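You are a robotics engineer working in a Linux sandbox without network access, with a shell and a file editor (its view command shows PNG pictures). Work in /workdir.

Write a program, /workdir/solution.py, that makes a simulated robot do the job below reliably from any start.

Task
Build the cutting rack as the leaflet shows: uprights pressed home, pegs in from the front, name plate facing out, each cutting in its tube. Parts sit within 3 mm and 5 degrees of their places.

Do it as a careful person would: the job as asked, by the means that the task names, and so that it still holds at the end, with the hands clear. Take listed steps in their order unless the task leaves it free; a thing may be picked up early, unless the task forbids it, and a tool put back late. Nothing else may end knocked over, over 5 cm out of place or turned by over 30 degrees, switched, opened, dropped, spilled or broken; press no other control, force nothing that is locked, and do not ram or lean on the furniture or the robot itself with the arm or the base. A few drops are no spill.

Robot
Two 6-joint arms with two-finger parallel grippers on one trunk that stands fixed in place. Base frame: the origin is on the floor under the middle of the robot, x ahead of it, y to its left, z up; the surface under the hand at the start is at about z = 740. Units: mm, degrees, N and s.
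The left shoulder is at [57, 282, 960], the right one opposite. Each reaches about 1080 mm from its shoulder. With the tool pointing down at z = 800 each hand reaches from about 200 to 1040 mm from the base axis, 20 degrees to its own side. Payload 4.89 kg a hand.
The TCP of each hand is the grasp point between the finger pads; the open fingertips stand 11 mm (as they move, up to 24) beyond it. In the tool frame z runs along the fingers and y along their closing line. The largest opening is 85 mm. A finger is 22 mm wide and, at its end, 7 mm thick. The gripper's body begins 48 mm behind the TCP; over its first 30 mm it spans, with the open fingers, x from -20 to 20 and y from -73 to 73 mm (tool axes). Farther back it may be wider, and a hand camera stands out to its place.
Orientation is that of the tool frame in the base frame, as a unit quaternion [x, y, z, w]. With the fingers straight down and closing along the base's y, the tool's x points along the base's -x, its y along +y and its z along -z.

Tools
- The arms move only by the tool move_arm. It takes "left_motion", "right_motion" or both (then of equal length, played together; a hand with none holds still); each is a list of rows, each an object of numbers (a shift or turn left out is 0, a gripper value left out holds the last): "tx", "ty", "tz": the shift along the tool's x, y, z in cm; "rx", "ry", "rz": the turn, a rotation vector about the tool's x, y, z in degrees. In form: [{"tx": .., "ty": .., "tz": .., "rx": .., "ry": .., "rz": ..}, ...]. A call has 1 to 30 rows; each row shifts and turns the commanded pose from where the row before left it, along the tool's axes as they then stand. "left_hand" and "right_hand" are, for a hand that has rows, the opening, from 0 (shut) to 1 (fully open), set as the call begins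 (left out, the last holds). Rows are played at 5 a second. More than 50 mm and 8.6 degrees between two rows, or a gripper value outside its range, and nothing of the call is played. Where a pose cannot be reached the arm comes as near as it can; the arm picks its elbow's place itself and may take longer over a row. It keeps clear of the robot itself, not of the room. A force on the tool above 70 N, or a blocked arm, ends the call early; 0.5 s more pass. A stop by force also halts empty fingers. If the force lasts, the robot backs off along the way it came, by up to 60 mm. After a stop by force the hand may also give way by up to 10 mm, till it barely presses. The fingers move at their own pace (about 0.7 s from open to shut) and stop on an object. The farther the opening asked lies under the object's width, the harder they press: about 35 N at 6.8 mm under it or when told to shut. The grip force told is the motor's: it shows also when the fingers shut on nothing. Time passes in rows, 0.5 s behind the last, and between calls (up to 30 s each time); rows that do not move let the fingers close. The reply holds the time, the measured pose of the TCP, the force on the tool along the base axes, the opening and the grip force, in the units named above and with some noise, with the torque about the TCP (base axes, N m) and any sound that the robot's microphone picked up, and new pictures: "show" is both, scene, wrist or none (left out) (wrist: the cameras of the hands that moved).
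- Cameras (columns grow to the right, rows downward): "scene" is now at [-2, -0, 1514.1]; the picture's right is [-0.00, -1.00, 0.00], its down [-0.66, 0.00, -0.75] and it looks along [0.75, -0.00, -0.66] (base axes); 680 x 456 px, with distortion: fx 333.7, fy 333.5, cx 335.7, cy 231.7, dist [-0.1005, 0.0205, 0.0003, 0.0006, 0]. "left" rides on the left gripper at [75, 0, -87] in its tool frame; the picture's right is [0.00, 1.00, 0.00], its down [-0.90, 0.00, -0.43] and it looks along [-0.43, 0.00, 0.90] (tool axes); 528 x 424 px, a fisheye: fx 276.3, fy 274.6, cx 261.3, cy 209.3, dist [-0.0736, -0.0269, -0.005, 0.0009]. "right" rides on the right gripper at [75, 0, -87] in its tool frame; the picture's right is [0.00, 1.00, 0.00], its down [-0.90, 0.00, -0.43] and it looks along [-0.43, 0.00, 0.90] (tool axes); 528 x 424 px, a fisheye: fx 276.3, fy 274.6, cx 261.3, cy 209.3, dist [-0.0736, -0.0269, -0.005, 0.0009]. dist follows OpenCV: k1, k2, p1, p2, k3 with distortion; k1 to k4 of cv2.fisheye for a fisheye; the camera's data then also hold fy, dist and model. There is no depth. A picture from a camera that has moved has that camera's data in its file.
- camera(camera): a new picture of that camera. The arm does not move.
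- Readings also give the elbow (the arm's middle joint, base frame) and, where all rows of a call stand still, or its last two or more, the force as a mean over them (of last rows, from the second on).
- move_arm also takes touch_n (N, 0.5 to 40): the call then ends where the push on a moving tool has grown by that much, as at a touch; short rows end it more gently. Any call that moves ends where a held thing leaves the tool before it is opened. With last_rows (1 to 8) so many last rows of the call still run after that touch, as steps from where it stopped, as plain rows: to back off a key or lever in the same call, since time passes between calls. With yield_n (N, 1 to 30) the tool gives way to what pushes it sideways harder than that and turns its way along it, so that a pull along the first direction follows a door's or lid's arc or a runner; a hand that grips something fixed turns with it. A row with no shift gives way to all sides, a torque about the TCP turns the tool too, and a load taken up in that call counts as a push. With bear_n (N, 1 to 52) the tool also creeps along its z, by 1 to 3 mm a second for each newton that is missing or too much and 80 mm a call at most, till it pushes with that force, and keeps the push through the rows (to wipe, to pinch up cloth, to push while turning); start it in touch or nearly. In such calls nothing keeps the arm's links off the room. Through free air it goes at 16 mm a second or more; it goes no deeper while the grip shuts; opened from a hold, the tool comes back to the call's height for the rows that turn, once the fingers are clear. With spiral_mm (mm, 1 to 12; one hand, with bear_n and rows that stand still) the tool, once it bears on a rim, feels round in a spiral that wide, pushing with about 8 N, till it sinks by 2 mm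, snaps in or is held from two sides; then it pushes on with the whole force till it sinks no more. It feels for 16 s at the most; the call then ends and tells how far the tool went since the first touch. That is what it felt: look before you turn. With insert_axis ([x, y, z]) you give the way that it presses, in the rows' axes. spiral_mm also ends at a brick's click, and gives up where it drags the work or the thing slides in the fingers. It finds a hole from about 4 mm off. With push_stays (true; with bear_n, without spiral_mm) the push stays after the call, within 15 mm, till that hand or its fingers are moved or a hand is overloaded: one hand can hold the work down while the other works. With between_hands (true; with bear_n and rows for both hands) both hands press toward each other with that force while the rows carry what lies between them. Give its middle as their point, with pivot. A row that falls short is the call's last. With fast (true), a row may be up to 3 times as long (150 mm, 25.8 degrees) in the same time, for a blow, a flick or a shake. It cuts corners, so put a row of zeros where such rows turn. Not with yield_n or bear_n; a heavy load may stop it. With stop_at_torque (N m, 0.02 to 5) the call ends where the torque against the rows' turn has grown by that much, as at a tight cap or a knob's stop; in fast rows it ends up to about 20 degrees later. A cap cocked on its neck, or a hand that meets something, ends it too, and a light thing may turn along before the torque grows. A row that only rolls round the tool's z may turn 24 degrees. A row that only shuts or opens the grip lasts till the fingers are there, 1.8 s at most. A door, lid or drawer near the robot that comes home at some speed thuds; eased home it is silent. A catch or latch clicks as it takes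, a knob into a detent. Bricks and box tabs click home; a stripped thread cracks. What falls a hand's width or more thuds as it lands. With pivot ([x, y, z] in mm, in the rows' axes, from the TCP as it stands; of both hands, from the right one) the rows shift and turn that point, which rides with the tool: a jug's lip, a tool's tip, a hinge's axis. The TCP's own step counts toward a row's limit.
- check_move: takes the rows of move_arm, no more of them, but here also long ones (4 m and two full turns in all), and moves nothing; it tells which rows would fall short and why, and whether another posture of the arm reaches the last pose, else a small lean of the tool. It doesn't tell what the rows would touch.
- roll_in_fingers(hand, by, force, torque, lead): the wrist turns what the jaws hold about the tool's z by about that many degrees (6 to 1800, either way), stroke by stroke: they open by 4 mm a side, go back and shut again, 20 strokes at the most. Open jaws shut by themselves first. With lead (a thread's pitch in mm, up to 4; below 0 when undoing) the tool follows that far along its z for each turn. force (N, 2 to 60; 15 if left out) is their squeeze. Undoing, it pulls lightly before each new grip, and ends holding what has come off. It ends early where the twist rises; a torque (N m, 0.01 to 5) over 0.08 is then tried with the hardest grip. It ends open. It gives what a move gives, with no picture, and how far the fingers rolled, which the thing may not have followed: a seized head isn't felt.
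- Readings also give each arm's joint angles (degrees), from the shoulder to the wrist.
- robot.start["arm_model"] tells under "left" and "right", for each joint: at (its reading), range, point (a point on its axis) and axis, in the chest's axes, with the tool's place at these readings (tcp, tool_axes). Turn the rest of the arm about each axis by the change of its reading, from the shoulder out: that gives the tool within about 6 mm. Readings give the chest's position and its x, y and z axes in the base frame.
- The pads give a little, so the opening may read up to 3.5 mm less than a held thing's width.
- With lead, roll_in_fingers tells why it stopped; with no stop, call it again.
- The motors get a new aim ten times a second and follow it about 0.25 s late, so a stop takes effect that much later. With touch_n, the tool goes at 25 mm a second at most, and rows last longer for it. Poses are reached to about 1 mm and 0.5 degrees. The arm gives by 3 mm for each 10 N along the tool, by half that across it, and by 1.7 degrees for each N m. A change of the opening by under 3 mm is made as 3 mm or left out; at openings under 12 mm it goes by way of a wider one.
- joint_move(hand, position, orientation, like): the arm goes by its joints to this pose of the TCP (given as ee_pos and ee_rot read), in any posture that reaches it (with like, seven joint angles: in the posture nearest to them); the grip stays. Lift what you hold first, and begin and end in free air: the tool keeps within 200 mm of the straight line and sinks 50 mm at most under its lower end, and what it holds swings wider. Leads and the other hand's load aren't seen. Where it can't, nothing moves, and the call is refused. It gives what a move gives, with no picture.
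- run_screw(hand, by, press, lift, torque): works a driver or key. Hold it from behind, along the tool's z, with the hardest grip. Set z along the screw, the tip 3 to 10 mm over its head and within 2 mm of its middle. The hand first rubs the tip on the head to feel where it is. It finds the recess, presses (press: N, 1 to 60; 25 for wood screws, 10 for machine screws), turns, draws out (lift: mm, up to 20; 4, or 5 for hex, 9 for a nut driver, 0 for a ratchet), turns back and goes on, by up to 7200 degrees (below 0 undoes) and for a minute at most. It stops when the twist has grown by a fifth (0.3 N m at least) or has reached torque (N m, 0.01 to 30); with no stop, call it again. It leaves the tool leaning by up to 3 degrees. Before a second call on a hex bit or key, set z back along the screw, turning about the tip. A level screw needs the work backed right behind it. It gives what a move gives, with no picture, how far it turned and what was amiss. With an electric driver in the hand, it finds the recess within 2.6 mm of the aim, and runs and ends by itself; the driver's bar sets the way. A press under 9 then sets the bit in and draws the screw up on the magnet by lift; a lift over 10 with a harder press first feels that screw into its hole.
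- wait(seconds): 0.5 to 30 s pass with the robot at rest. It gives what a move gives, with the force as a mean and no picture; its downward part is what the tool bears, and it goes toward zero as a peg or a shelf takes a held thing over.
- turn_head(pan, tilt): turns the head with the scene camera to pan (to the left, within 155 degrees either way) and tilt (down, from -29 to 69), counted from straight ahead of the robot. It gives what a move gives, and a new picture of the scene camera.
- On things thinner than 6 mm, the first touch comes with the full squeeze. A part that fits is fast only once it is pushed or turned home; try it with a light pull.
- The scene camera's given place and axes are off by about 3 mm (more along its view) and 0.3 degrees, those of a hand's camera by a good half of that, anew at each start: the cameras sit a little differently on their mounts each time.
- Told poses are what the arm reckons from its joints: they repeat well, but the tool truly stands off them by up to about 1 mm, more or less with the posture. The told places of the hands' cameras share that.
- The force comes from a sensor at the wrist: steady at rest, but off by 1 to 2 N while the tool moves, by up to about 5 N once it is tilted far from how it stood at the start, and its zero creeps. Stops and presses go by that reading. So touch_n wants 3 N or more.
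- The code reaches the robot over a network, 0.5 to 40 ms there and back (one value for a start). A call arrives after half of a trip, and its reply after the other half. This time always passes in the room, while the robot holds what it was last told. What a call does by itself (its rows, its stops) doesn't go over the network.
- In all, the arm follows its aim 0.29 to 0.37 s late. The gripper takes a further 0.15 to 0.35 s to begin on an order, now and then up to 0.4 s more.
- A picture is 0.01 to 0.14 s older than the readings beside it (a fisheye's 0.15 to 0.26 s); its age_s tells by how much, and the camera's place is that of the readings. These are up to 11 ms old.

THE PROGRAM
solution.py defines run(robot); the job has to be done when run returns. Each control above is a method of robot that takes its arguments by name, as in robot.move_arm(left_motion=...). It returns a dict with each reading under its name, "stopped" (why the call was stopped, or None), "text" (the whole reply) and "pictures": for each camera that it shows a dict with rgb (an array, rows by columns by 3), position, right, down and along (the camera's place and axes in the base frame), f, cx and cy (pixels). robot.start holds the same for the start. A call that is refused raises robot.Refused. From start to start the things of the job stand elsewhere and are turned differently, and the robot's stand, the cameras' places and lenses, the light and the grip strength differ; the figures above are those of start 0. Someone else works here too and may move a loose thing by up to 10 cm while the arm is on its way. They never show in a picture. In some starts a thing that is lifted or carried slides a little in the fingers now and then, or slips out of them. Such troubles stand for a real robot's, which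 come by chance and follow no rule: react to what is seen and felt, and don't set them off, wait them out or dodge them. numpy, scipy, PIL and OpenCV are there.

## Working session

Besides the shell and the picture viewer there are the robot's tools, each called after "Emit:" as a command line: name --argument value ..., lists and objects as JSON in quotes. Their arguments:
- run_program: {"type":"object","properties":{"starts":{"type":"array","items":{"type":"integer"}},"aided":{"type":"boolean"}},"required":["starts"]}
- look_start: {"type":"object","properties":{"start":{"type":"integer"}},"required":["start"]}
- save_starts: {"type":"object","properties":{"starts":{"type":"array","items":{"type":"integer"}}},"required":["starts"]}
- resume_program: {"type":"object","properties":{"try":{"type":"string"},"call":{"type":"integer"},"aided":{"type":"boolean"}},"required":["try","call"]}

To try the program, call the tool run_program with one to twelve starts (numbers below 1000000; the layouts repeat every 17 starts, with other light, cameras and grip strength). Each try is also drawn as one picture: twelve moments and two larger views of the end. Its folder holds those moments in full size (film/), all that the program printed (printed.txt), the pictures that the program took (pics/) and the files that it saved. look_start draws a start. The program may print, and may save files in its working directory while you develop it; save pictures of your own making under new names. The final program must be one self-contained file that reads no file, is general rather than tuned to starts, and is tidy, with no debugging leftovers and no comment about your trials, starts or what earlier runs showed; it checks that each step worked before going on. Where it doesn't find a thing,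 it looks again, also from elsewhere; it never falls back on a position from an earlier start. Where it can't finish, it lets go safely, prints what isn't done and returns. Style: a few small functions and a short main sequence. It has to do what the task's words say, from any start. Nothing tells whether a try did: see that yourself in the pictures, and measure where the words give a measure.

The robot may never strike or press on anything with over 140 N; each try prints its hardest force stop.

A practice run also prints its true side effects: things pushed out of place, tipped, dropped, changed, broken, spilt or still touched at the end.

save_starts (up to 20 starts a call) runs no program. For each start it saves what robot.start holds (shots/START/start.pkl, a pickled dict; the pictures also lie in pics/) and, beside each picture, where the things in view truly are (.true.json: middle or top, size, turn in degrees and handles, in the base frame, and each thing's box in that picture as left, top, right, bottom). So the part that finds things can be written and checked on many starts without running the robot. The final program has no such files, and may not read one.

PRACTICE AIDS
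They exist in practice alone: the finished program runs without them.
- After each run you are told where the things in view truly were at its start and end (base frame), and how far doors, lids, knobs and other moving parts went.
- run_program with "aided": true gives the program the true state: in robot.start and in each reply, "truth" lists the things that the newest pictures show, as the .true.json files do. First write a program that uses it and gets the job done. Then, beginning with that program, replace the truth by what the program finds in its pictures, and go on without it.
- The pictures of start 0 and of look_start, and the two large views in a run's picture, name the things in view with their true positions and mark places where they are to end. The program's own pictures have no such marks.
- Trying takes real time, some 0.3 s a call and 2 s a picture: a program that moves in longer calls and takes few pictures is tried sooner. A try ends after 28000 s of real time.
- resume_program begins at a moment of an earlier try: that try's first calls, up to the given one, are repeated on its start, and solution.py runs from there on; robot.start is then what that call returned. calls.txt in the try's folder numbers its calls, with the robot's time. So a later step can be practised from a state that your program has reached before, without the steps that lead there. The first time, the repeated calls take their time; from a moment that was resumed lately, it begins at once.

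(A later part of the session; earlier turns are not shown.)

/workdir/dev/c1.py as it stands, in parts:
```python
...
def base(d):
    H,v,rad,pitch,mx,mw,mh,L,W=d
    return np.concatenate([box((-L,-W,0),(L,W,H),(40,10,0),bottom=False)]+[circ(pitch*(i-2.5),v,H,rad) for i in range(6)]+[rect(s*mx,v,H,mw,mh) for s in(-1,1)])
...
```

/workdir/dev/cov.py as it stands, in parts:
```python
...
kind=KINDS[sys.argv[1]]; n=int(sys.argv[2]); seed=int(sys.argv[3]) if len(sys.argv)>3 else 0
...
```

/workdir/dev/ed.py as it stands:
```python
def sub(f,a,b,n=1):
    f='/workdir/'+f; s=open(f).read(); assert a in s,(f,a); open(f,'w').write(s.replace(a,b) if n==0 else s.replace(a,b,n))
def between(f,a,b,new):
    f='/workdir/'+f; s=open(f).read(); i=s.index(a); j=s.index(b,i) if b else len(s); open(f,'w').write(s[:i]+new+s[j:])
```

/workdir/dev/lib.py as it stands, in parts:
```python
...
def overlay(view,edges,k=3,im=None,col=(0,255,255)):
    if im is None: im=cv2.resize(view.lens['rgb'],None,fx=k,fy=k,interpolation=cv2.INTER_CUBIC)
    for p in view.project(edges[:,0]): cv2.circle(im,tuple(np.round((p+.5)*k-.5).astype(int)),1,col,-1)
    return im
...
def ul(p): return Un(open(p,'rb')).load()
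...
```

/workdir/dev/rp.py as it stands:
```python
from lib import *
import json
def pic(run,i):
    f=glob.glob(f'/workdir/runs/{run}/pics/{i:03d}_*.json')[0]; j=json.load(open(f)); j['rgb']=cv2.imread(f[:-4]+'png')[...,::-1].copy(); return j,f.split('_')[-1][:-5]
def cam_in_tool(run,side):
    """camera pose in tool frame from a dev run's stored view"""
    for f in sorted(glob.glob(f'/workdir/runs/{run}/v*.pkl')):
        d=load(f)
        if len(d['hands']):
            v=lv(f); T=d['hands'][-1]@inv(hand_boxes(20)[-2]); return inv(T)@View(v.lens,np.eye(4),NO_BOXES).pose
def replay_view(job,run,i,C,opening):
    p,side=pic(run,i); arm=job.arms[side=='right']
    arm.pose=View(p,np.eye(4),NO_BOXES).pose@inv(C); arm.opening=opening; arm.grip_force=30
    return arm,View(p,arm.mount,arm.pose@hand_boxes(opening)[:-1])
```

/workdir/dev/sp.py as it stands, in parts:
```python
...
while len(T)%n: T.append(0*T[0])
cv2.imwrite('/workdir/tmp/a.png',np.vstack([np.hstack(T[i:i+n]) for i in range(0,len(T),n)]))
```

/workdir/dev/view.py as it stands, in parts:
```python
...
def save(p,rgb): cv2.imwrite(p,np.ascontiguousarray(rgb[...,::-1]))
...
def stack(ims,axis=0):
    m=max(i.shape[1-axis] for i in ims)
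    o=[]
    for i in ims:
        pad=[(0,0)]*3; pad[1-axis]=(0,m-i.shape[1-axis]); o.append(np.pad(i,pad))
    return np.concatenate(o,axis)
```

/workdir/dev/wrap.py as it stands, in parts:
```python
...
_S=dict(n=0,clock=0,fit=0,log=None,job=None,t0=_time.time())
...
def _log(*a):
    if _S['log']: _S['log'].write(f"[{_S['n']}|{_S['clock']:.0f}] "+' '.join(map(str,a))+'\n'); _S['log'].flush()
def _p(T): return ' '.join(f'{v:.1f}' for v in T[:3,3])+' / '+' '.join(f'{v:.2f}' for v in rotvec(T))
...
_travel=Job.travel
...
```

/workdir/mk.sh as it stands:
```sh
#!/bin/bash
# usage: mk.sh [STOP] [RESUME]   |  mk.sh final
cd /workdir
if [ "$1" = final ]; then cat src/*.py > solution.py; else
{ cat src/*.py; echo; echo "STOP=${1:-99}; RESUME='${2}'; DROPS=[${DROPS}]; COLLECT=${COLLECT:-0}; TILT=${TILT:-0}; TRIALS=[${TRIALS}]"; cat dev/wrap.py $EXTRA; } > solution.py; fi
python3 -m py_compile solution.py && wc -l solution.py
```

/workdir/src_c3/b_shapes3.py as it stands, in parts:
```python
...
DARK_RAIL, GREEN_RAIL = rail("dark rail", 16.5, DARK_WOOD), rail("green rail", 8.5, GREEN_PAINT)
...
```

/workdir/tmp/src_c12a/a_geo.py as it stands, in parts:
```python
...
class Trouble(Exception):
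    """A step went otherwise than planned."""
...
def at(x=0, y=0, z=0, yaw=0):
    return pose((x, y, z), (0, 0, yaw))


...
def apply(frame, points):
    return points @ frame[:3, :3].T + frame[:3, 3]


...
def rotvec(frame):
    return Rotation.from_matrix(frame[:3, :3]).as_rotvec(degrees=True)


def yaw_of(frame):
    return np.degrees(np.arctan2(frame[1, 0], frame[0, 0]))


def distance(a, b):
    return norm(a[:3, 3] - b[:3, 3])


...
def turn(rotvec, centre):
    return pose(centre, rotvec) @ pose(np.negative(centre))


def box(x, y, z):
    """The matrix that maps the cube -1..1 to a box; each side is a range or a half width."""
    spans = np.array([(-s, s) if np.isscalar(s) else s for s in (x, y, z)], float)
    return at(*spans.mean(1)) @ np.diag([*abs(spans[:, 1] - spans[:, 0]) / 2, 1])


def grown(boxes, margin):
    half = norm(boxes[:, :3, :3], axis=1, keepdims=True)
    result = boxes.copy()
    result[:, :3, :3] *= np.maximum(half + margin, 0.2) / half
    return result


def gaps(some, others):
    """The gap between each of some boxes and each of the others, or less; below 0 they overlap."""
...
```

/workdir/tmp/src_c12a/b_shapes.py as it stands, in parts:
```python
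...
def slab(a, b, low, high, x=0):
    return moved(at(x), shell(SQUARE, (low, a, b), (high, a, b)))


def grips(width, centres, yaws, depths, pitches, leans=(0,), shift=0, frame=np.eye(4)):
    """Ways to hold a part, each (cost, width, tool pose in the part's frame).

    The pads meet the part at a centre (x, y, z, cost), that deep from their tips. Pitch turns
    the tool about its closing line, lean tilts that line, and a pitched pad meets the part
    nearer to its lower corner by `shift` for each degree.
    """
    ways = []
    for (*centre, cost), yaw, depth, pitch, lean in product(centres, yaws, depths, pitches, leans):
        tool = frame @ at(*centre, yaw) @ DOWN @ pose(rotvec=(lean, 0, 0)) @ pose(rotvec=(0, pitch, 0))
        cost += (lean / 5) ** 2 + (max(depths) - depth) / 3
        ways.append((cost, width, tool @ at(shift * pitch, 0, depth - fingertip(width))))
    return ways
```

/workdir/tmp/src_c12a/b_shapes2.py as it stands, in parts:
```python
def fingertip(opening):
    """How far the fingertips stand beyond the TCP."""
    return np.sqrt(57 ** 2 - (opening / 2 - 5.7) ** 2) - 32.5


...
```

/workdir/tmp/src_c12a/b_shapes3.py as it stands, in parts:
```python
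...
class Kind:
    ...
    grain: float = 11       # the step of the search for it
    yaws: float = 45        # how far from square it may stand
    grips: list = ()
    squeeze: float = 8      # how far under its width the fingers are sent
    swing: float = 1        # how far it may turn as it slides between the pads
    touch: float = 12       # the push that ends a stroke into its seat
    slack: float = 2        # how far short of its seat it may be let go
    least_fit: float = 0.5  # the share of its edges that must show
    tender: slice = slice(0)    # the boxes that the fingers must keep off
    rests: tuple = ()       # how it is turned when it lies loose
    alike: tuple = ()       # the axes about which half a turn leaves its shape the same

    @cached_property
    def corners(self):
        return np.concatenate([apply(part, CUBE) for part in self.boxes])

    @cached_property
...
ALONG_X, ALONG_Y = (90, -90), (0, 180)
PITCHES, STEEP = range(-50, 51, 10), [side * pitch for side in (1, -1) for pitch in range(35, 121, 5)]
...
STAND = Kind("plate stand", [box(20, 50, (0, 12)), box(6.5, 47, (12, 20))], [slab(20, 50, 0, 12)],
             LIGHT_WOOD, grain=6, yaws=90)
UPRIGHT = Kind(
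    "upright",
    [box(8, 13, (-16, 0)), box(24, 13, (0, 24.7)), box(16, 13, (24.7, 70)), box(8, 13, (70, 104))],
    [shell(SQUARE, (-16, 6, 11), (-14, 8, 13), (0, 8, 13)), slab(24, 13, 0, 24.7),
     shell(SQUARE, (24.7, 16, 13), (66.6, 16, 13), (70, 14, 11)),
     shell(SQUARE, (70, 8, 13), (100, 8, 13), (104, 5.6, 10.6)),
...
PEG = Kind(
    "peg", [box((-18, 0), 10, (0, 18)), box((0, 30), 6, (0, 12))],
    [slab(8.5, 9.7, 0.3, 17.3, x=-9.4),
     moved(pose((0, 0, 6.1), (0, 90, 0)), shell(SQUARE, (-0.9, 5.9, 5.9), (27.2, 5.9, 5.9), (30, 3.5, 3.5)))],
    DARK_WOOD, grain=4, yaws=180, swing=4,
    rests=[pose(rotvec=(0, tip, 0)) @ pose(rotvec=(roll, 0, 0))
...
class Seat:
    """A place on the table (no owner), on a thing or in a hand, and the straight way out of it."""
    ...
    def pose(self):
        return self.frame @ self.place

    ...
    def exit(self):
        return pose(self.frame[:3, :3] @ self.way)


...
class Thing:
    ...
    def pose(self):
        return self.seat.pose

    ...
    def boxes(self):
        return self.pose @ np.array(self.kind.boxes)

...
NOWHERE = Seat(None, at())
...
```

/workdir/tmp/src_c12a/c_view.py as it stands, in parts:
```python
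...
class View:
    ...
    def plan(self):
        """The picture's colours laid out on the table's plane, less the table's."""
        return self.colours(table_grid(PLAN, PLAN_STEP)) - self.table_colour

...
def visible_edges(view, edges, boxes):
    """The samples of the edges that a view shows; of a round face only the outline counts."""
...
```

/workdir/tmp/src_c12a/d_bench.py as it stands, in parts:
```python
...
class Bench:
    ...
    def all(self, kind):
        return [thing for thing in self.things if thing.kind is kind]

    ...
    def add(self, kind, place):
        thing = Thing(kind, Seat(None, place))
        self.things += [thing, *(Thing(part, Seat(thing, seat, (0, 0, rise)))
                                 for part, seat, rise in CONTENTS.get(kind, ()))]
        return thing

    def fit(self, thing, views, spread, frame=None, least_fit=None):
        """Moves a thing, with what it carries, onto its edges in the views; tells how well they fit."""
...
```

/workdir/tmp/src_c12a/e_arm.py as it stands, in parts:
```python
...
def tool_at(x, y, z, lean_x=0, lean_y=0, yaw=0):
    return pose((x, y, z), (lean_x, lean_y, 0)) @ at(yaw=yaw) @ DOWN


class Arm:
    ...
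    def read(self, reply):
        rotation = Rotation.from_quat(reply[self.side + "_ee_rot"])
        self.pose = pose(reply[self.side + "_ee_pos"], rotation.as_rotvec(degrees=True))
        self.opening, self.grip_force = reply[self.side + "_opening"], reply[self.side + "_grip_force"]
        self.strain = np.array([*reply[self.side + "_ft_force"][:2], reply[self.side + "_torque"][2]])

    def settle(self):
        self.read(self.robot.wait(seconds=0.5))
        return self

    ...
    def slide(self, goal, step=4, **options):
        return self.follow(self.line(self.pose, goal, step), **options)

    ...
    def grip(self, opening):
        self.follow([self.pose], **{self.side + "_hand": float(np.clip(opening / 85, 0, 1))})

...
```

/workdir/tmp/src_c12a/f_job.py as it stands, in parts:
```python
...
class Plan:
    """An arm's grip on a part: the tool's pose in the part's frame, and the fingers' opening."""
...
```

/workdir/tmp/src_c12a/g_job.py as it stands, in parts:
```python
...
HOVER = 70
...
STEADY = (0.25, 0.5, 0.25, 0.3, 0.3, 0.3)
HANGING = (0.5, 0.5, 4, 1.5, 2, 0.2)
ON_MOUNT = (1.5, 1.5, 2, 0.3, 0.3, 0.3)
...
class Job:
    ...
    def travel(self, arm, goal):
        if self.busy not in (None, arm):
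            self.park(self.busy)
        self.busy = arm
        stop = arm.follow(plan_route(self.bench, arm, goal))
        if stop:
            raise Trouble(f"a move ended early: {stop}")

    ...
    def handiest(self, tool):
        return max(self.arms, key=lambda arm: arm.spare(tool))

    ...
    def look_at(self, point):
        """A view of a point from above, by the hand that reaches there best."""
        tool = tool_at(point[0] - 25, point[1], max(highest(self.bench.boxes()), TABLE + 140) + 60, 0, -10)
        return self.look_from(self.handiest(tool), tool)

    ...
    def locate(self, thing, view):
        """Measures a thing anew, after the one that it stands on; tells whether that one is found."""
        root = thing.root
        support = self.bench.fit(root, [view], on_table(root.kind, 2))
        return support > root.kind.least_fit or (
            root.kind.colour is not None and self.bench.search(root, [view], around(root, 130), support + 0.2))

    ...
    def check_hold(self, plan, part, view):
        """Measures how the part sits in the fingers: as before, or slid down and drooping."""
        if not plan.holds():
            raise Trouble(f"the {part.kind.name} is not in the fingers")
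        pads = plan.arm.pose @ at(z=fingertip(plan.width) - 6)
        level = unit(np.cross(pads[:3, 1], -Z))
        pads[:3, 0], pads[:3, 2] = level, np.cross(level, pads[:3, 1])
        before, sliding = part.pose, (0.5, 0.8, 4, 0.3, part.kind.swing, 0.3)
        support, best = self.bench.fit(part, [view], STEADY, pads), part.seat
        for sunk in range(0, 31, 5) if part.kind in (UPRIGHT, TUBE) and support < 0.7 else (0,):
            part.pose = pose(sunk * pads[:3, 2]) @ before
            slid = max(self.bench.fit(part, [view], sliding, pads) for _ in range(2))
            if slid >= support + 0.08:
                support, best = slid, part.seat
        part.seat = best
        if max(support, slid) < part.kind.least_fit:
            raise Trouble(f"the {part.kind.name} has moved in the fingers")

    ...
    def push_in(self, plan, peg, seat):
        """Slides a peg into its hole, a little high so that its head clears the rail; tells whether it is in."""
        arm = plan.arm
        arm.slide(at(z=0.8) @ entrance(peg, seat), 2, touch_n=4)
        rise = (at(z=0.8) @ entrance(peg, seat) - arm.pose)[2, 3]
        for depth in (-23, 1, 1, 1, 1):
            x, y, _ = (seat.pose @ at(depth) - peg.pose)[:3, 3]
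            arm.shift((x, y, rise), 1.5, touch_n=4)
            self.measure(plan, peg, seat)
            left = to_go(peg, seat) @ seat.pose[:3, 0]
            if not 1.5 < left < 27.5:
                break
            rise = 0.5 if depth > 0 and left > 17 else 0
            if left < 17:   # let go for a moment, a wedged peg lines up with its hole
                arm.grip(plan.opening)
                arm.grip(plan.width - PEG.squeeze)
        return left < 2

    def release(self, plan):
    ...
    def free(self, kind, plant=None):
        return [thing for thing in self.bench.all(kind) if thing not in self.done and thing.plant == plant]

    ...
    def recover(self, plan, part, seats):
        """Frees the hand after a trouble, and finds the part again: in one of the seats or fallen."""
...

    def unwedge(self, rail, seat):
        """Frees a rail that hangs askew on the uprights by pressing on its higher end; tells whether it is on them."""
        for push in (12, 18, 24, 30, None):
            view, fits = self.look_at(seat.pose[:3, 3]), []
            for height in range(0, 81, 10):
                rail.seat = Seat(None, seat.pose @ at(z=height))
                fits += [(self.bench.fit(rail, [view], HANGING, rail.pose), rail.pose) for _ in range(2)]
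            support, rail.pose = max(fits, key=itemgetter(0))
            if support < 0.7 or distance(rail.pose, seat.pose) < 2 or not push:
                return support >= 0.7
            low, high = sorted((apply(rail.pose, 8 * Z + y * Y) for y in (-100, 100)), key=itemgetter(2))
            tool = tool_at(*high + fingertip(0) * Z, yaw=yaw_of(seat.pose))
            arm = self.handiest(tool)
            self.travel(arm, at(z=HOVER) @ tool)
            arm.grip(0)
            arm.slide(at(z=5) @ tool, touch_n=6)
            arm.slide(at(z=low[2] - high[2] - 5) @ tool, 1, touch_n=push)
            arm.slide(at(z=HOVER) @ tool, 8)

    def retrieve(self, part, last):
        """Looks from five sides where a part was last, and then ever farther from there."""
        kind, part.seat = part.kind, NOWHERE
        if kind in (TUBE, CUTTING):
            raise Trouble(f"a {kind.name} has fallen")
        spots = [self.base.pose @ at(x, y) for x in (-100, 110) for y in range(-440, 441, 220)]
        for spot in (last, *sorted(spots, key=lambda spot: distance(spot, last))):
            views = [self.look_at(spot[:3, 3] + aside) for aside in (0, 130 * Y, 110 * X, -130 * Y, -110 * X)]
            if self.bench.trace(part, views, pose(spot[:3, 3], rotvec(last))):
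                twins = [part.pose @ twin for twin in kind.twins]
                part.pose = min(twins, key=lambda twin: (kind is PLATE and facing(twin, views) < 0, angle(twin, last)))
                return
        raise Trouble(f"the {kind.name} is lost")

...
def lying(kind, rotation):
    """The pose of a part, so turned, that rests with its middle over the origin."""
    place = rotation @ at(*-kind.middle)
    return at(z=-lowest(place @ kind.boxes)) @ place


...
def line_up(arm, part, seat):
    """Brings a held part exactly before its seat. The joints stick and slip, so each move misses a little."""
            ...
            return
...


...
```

```bash
cd /workdir/dev && export OMP_NUM_THREADS=1 OPENBLAS_NUM_THREADS=1 && cat > e12a.py <<'E'
from ed import *
between('src/b_shapes3.py','    grips=grips(20, [(-13.5','TUBE = Kind','''    grips=grips(20, [(-13.5, 0, 10, 0)], ALONG_Y, (8, 6, 4), PITCHES)
    + [way for roll in (0, 90, 180, 270)
       for way in grips(48, [(6, 0, 6, 2)], ALONG_X, (4.5, 3, 1.5), PITCHES, shift=0.15, frame=turn(roll * X, 6 * Z))
       + grips(18 if roll % 180 else 20, [(-8, 0, 10, 8), (-9, 0, 12, 8), (-6, 0, 9, 8)], ALONG_Y, (0,),
               range(-65, 66, 5), frame=turn(roll * X, 9 * Z))])
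PLATE = Kind(
    "name plate", [box(1.5, 40, (0, 30))], [slab(1.5, 40, 0, 30)],
    least_fit=0.4, alike=(X, Y, Z), rests=[pose(rotvec=side * Y) for side in (90, -90)],
    grips=grips(80, [(x, 0, 22, abs(x) / 4) for x in (0, -4, -7)], ALONG_Y, (8, 6), PITCHES)
    + grips(80, [(0, 0, 22, 8)], ALONG_Y, (0.6,), (-45, 45), shift=-0.232)
    + [way for side in (90, -90) for width, yaws in ((30, ALONG_X), (80, ALONG_Y))
       for way in grips(width, [(0, 0, 15, 8)], yaws, (0.6,), (0,), frame=turn(side * Y, 15 * Z))])
''')
between('src/g_job.py','        if kind is PLATE:\n            return [Seat(self.bench.all(STAND)','    def next_move','''        rests = [lying(kind, rotation) for rotation in kind.rests]
        rests = sorted(rests, key=lambda rest: -rest[2, :3] @ part.pose[2, :3])[:1] + rests[:2] * (kind is PEG)
        spots = [at(-150, y, 0, yaw) for y in (-170, 170) for yaw in range(0, 360, 45)]
        if kind is UPRIGHT:
            spots = [at(-22, y, 24, yaw) for y in (-110, 110) for yaw in ALONG_X]
        places = [base @ spot @ rest for spot in spots for rest in rests]
        others = self.bench.boxes(without=[part, self.base])
        seats = [Seat(None, place) for place in places if gaps(place @ kind.boxes, others).min() > 9]
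        if kind is PLATE:
            seats += [Seat(self.bench.all(STAND)[0], at(z=12, yaw=yaw), (0, 0, 20)) for yaw in ALONG_Y]
        return seats

''')
E
python3 e12a.py; (ONLY='[0,6,10,30]' timeout 560 python3 cov.py peg 60 0 > ../tmp/cov1.txt &  timeout 560 python3 cov.py 'name plate' 60 0 > ../tmp/cov2.txt; wait); cat ../tmp/cov[12].txt
```

```text
0 253 rest 2 at [ -56. -114.    9.] axis [-0.2 -1.  -0.1] 5s None
6 251 rest 2 at [-164.  270.    9.] axis [-0.5  0.8 -0.1] 3s None
10 263 rest 4 at [-150.  336.    9.] axis [ 0.6  0.8 -0.1] 34s cost 4 w 48
30 248 rest 3 at [-112.  269.   38.] axis [-0.7 -0.6 -0.2] 3s None
no plan 3 of 4
6 250 rest 1 at [ -84. -350.    2.] axis [ 0.7 -0.7  0. ] 0s None
7 263 rest 1 at [-79. -12.   2.] axis [ 0.7 -0.7  0. ] 0s None
15 263 rest 1 at [ -82. -101.    2.] axis [ 0.5 -0.9  0. ] 0s None
20 261 rest 1 at [ -79. -153.    2.] axis [-0.5  0.9  0. ] 0s None
33 261 rest 0 at [ -77. -164.    2.] axis [ 0.5 -0.8  0. ] 1s None
36 250 rest 0 at [ -72. -101.    2.] axis [-0.1  1.   0. ] 0s None
39 263 rest 0 at [-101. -319.    2.] axis [0.9 0.4 0. ] 0s None
42 245 rest 0 at [ -71. -163.    2.] axis [0.1 1.  0. ] 0s None
45 263 rest 1 at [ -66. -176.    2.] axis [ 0.1 -1.   0. ] 0s None
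47 247 rest 1 at [ -63. -161.    2.] axis [0.1 1.  0. ] 0s None
53 254 rest 0 at [-116. -316.   32.] axis [-0.5  0.8  0. ] 0s None
no plan 11 of 60
```

```bash
cd /workdir/dev && export OMP_NUM_THREADS=1 OPENBLAS_NUM_THREADS=1 && cat > e12b.py <<'E'
from ed import *
between('src/b_shapes3.py','    grips=grips(20, [(-13.5','TUBE = Kind','''    grips=grips(20, [(-13.5, 0, 10, 0)], ALONG_Y, (8, 6, 4), PITCHES)
    + [way for roll in (0, 90, 180, 270)
       for way in grips(48, [(6, y, 6, 2 + abs(y)) for y in (0, 6, -6)], ALONG_X, (4.5, 3), range(-40, 41, 10),
                        shift=0.15, frame=turn(roll * X, 6 * Z))
       + grips(18 if roll % 180 else 20, [(-8, 0, 10, 8), (-9, 0, 12, 8), (-6, 0, 9, 8)], ALONG_Y, (0,),
               range(-65, 66, 5), frame=turn(roll * X, 9 * Z))])
PLATE = Kind(
    "name plate", [box(1.5, 40, (0, 30))], [slab(1.5, 40, 0, 30)],
    least_fit=0.4, alike=(X, Y, Z), rests=[pose(rotvec=side * Y) for side in (90, -90)],
    grips=grips(80, [(x, 0, 22, abs(x) / 4) for x in (0, -4, -7)], ALONG_Y, (8, 6), PITCHES)
    + [way for side in (90, -90) for width, z, yaws in ((30, 15, ALONG_X), (80, 22, ALONG_Y))
       for way in grips(width, [(0, 0, 0, 8)], yaws, (0.6,), range(-45, 46, 15), shift=1, frame=pose(z * Z, side * Y))])
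''')
import glob
f=[f for f in glob.glob('/workdir/src/*.py') if 'def grips' in open(f).read()][0][9:]
sub(f,'at(shift * pitch, 0,','at(np.clip(shift * pitch, -10.4, 10.4), 0,')
E
python3 e12b.py; (ONLY='[0,6,10,30]' timeout 560 python3 cov.py peg 60 0 > ../tmp/cov1.txt &  timeout 560 python3 cov.py 'name plate' 60 0 > ../tmp/cov2.txt; wait); cat ../tmp/cov[12].txt
```

```text
0 253 rest 2 at [ -56. -114.    9.] axis [-0.2 -1.  -0.1] 49s cost 13 w 48
6 251 rest 2 at [-164.  270.    9.] axis [-0.5  0.8 -0.1] 40s cost 13 w 48
10 263 rest 4 at [-150.  336.    9.] axis [ 0.6  0.8 -0.1] 39s cost 4 w 48
30 248 rest 3 at [-112.  269.   38.] axis [-0.7 -0.6 -0.2] 3s None
no plan 1 of 4
42 245 rest 0 at [ -71. -163.    2.] axis [0.1 1.  0. ] 0s None
45 263 rest 1 at [ -66. -176.    2.] axis [ 0.1 -1.   0. ] 0s None
47 247 rest 1 at [ -63. -161.    2.] axis [0.1 1.  0. ] 1s None
no plan 3 of 60
```

```bash
cd /workdir/dev && export OMP_NUM_THREADS=1 OPENBLAS_NUM_THREADS=1 && cat > t52.py <<'E'
from rp import *
import time
job,_=ul('/workdir/runs/067_start272/ck2.pkl'); C=cam_in_tool('067_start272','right'); run='066_start272'
rail=job.free(DARK_RAIL)[0]; seat=Seat(job.base,at(5,0,48.7),(0,0,90)); rail.seat=NOWHERE
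V=[replay_view(job,run,i,C,66)[1] for i in (182,185,188,193)]
print(job.locate(job.base,V[0]))
for views in ([V[0]],[V[1],V[3]]):
  for H in ((0.5,0.5,4,1.5,2,0.2),(1.5,0.5,4,1.5,6,0.3)):
    fits=[]; t=time.time()
    for height,roll in product(range(0,81,10),(0,15,-15)):
        rail.seat=Seat(None,seat.pose@at(z=height)@turn(roll*Y,rail.kind.middle))
        fits+=[(job.bench.fit(rail,views,H,rail.pose),rail.pose) for _ in range(2)]
    fits.sort(key=lambda f:-f[0]); print(len(views),H,round(time.time()-t,1))
    for s,P in fits[:5]:
        q=inv(seat.pose)@P@at(z=4); print('  ',round(s,2),q[:3,3]-4*Z,rotvec(q))
rail.pose=fits[0][1]
save('/workdir/tmp/a.png',stack([overlay(v,visible_edges(v,rail.edges,grown(job.bench.boxes(),-1.5)),2)[::-1,::-1][250:650] for v in (V[0],V[1],V[3])],0))
E
python3 t52.py
```

```text
True
1 (0.5, 0.5, 4, 1.5, 2, 0.2) 2.5
   0.88 [-0.9  -0.   38.56] [  0.26 -11.41  -0.06]
   0.87 [-1.11 -0.02 38.62] [  0.27 -12.05  -0.01]
   0.87 [-0.72 -0.   38.45] [  0.24 -12.59  -0.08]
   0.81 [-0.45 -0.04 38.38] [  0.29 -14.15  -0.05]
   0.8 [-1.04 -0.02 38.82] [ 0.3  -8.34 -0.01]
1 (1.5, 0.5, 4, 1.5, 6, 0.3) 2.6
   0.89 [-0.88  0.   38.49] [  0.24 -11.37  -0.07]
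   0.89 [-0.84  0.01 38.47] [  0.25 -10.71  -0.06]
   0.88 [-0.9   0.   38.58] [  0.27 -10.65  -0.05]
   0.88 [-0.92 -0.   38.47] [  0.25 -11.21  -0.06]
   0.88 [-0.79 -0.   38.44] [  0.24 -10.95  -0.06]
2 (0.5, 0.5, 4, 1.5, 2, 0.2) 5.2
   0.82 [-1.39  0.04 38.82] [  0.37 -11.66  -0.09]
   0.81 [-1.3   0.06 38.79] [  0.31 -11.11  -0.12]
   0.8 [-1.32  0.03 38.84] [  0.34 -10.06  -0.1 ]
   0.8 [-1.33  0.04 38.84] [  0.34 -10.11  -0.1 ]
   0.8 [-1.34  0.04 38.85] [  0.34 -10.14  -0.1 ]
2 (1.5, 0.5, 4, 1.5, 6, 0.3) 5.2
   0.82 [-1.29  0.06 38.77] [  0.33 -11.11  -0.11]
   0.81 [-1.25  0.04 38.76] [  0.32 -11.19  -0.11]
   0.81 [-1.3   0.07 38.79] [  0.3  -10.97  -0.13]
   0.81 [-1.3   0.07 38.79] [  0.3  -10.97  -0.13]
   0.81 [-1.51  0.04 39.05] [ 0.39 -9.91 -0.07]
```

View /workdir/tmp/a.png

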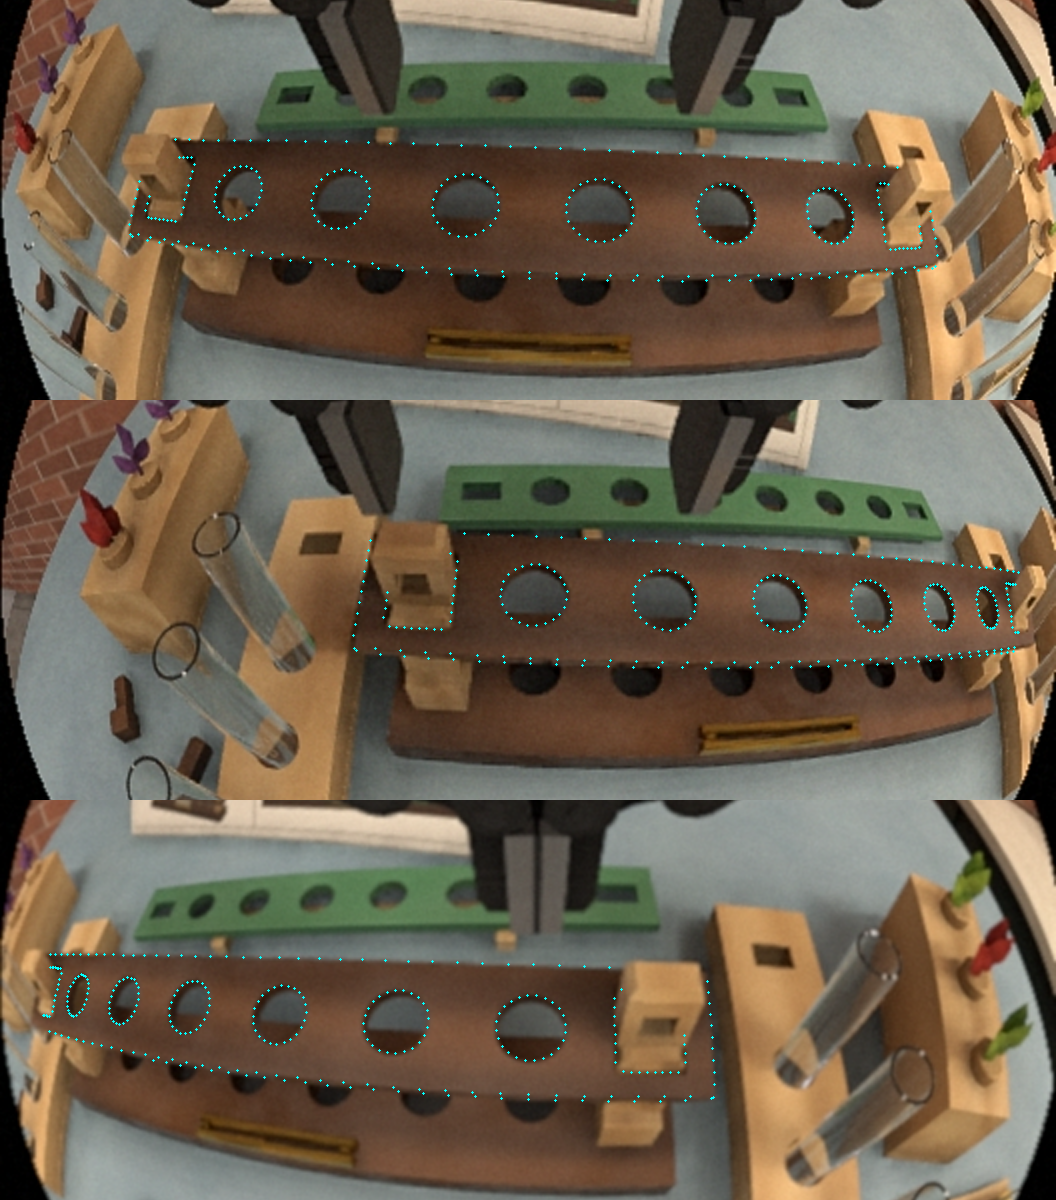

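```bash
cd /workdir/dev && cat > e12c.py <<'E'
from ed import *
g='src/g_job.py'
sub(g,'HANGING = (0.5, 0.5, 4, 1.5, 2, 0.2)','HANGING = (1.5, 0.5, 4, 1.5, 6, 0.3)')
between(g,'    def unwedge','    def retrieve','''    def unwedge(self, rail, seat):
        """Frees a rail that hangs askew on the uprights by pressing where it is high; tells whether it is on them."""
        for push in (12, 12, 18, 18, 24, 30, None):
            view, fits = self.look_at(seat.pose[:3, 3]), []
            for height, roll in product(range(0, 81, 10), (0, 15, -15)):
                rail.seat = Seat(None, seat.pose @ pose(height * Z, roll * Y))
                fits += [(self.bench.fit(rail, [view], HANGING, rail.pose), rail.pose) for _ in range(2)]
            support, rail.pose = max(fits, key=itemgetter(0))
            if support < 0.7 or distance(rail.pose, seat.pose) < 2 or not push:
                return support >= 0.7
            slope = rail.pose[2, :2]
            high = np.rint(slope / (0.1, 0.02)).clip(-1, 1) * (20, 104)
            tool = tool_at(*apply(rail.pose, np.array((*high, 8))) + fingertip(0) * Z, yaw=yaw_of(seat.pose))
            arm = self.handiest(tool)
            self.travel(arm, at(z=HOVER) @ tool)
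            arm.grip(0)
            arm.slide(at(z=6) @ tool, touch_n=6)
            arm.slide(at(z=-2 * slope @ high - 5) @ tool, 1, touch_n=push)
            arm.slide(at(z=HOVER) @ tool, 8)

''')
sub(g,'if slid >= support + 0.08:','if slid >= support + part.kind.doubt:')
sub(g,'        return left < 2\n','        return left < 4\n')
k='src/b_shapes3.py'
sub(k,'''    tender: slice''','''    doubt: float = 0.08     # how many more of them must show for a slide in the fingers to count
    tender: slice''')
sub(k,'DARK_WOOD, grain=4, yaws=180, swing=4,','DARK_WOOD, grain=4, yaws=180, swing=4, doubt=0.25,')
E
python3 e12c.py; cat > x12a.py <<'E'
# resume with the rail already dropped
_inst4=Job.install
def _inst5(j,kind,goal,*a):
    if kind is DARK_RAIL:
        rail=j.free(kind)[0]; arm=j.arms[0]; arm.settle(); j.arms[1].settle(); j.busy=arm
        origin=rail.seat; rail.seat=Seat(arm,inv(arm.pose)@goal.exit@goal.pose)
        j.recover(Plan(0,arm,None,52,66),rail,[origin,goal]); _log('AFTER',_p(inv(goal.pose)@rail.pose)); raise KeyboardInterrupt
    return _inst4(j,kind,goal,*a)
Job.install=_inst5
E
cd .. && EXTRA=dev/x12a.py ./mk.sh 3 /workdir/runs/067_start272/ck2.pkl; grep -l TRIALS dev/*.py
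```

```text
1576 solution.py
dev/exp1.py
dev/exp2.py
```

Emit:
resume_program --try "066_start272" --call 141

```text
start 272: the program ran to its end; ended at 281 s after 18 calls; force stops 0; side effects: none; picture: runs/068_start272/film.png
truly, at the start (base frame, mm): rack base middle [846.0, 56.0, 756.0], turned -93.0 degrees; locking peg middle [785.0, 388.0, 749.0], turned -108.0 degrees; locking peg middle [818.0, 463.0, 749.0], turned -63.0 degrees; dark rail middle [720.0, 54.0, 756.0], turned -93.0 degrees; green rail middle [988.0, 46.0, 756.0], turned -90.0 degrees; rooting tube middle [752.0, 315.0, 808.0], turned -90.0 degrees; pothos cutting middle [818.0, -329.0, 812.0], turned -107.0 degrees; rooting tube middle [807.0, 315.0, 808.0], turned -90.0 degrees; inch plant cutting middle [1016.0, 458.0, 812.0], turned -85.0 degrees; rooting tube middle [862.0, 316.0, 808.0], turned -90.0 degrees; coleus cutting middle [897.0, 447.0, 812.0], turned -85.0 degrees; rooting tube middle [745.0, -208.0, 808.0], turned -94.0 degrees; pothos cutting middle [933.0, -364.0, 812.0], turned -107.0 degrees; rooting tube middle [800.0, -212.0, 808.0], turned -94.0 degrees; inch plant cutting middle [956.0, 452.0, 812.0], turned -85.0 degrees; rooting tube middle [854.0, -216.0, 808.0], turned -94.0 degrees
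truly, at the end (base frame, mm): rack base middle [846.0, 56.0, 756.0], turned -93.0 degrees; locking peg middle [785.0, 388.0, 749.0], turned -108.0 degrees; locking peg middle [818.0, 463.0, 749.0], turned -63.0 degrees; dark rail middle [851.0, 56.0, 793.0], turned -92.0 degrees; green rail middle [988.0, 46.0, 756.0], turned -90.0 degrees; rooting tube middle [752.0, 315.0, 808.0], turned -90.0 degrees; pothos cutting middle [818.0, -329.0, 812.0], turned -107.0 degrees; rooting tube middle [807.0, 315.0, 808.0], turned -90.0 degrees; inch plant cutting middle [1016.0, 458.0, 812.0], turned -85.0 degrees; rooting tube middle [862.0, 316.0, 808.0], turned -90.0 degrees; coleus cutting middle [897.0, 447.0, 812.0], turned -85.0 degrees; rooting tube middle [745.0, -208.0, 808.0], turned -94.0 degrees; pothos cutting middle [933.0, -364.0, 812.0], turned -107.0 degrees; rooting tube middle [799.0, -212.0, 808.0], turned -94.0 degrees; inch plant cutting middle [956.0, 452.0, 812.0], turned -85.0 degrees; rooting tube middle [854.0, -216.0, 808.0], turned -94.0 degrees
```

```bash
cd /workdir/dev && cat > x12b.py <<'E'
# drops: rails at the entrance, peg and plate near the rack with a tilt
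_thread=Job.thread
def _thread_drop(j,plan,rail,seat):
    if rail.kind in _S.setdefault('rd',set()): return _thread(j,plan,rail,seat)
    _S['rd'].add(rail.kind); arm=plan.arm; rng=np.random.default_rng(int(abs(j.base.pose[:2,3]).sum()*1000)+len(_S['rd']))
    line_up(arm,rail,seat); c=apply(rail.pose,rail.kind.middle); w=arm.opening
    r=(rng.normal()*.7,rng.uniform(-10,10),rng.normal()*.3); d=rng.normal(size=2)*(1.5,.7)
    arm.slide(at(*d)@turn(r,c)@arm.pose,touch_n=5); arm.grip(w+5); arm.slide(at(z=12)@arm.pose); arm.grip(w-8)
    _log('INJECTED DROP',rail.kind.name,np.array(r),d); raise Trouble('injected drop')
Job.thread=_thread_drop
def _travel_drop2(j,arm,goal):
    load=[t for t in j.bench.things if t.seat.owner is arm]; step=_S.get('i',0)-1
    if not load or step not in (5,6) or step in _S.setdefault('dropped',set()): return _travel(j,arm,goal)
    _S['dropped'].add(step); part=load[0]; rng=np.random.default_rng(int(abs(j.base.pose[:2,3]).sum()*1000)+step); w=arm.opening
    for _ in range(30):
        c=(j.base.pose@at(rng.uniform(-120,-75),rng.uniform(-200,60) if arm.sign<0 else rng.uniform(-60,200),rng.uniform(60,110)))[:3,3]
        T=turn((rng.uniform(-30,30)*(step==5),-rng.uniform(15,30),rng.uniform(-40,40)),c)@pose(c,rotvec(arm.pose))
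        if gaps(np.concatenate([arm.boxes(T,85),T@inv(arm.pose)@part.boxes]),j.bench.boxes(without=load)).min()>10: break
    _travel(j,arm,T); arm.grip(min(85,w+9)); arm.grip(max(0,w-8))
    _log('INJECTED DROP',part.kind.name,_p(part.pose)); raise Trouble('injected drop')
Job.travel=_travel_drop2
E
cd .. && EXTRA=dev/x12b.py ./mk.sh 7
```

```text
1588 solution.py
```

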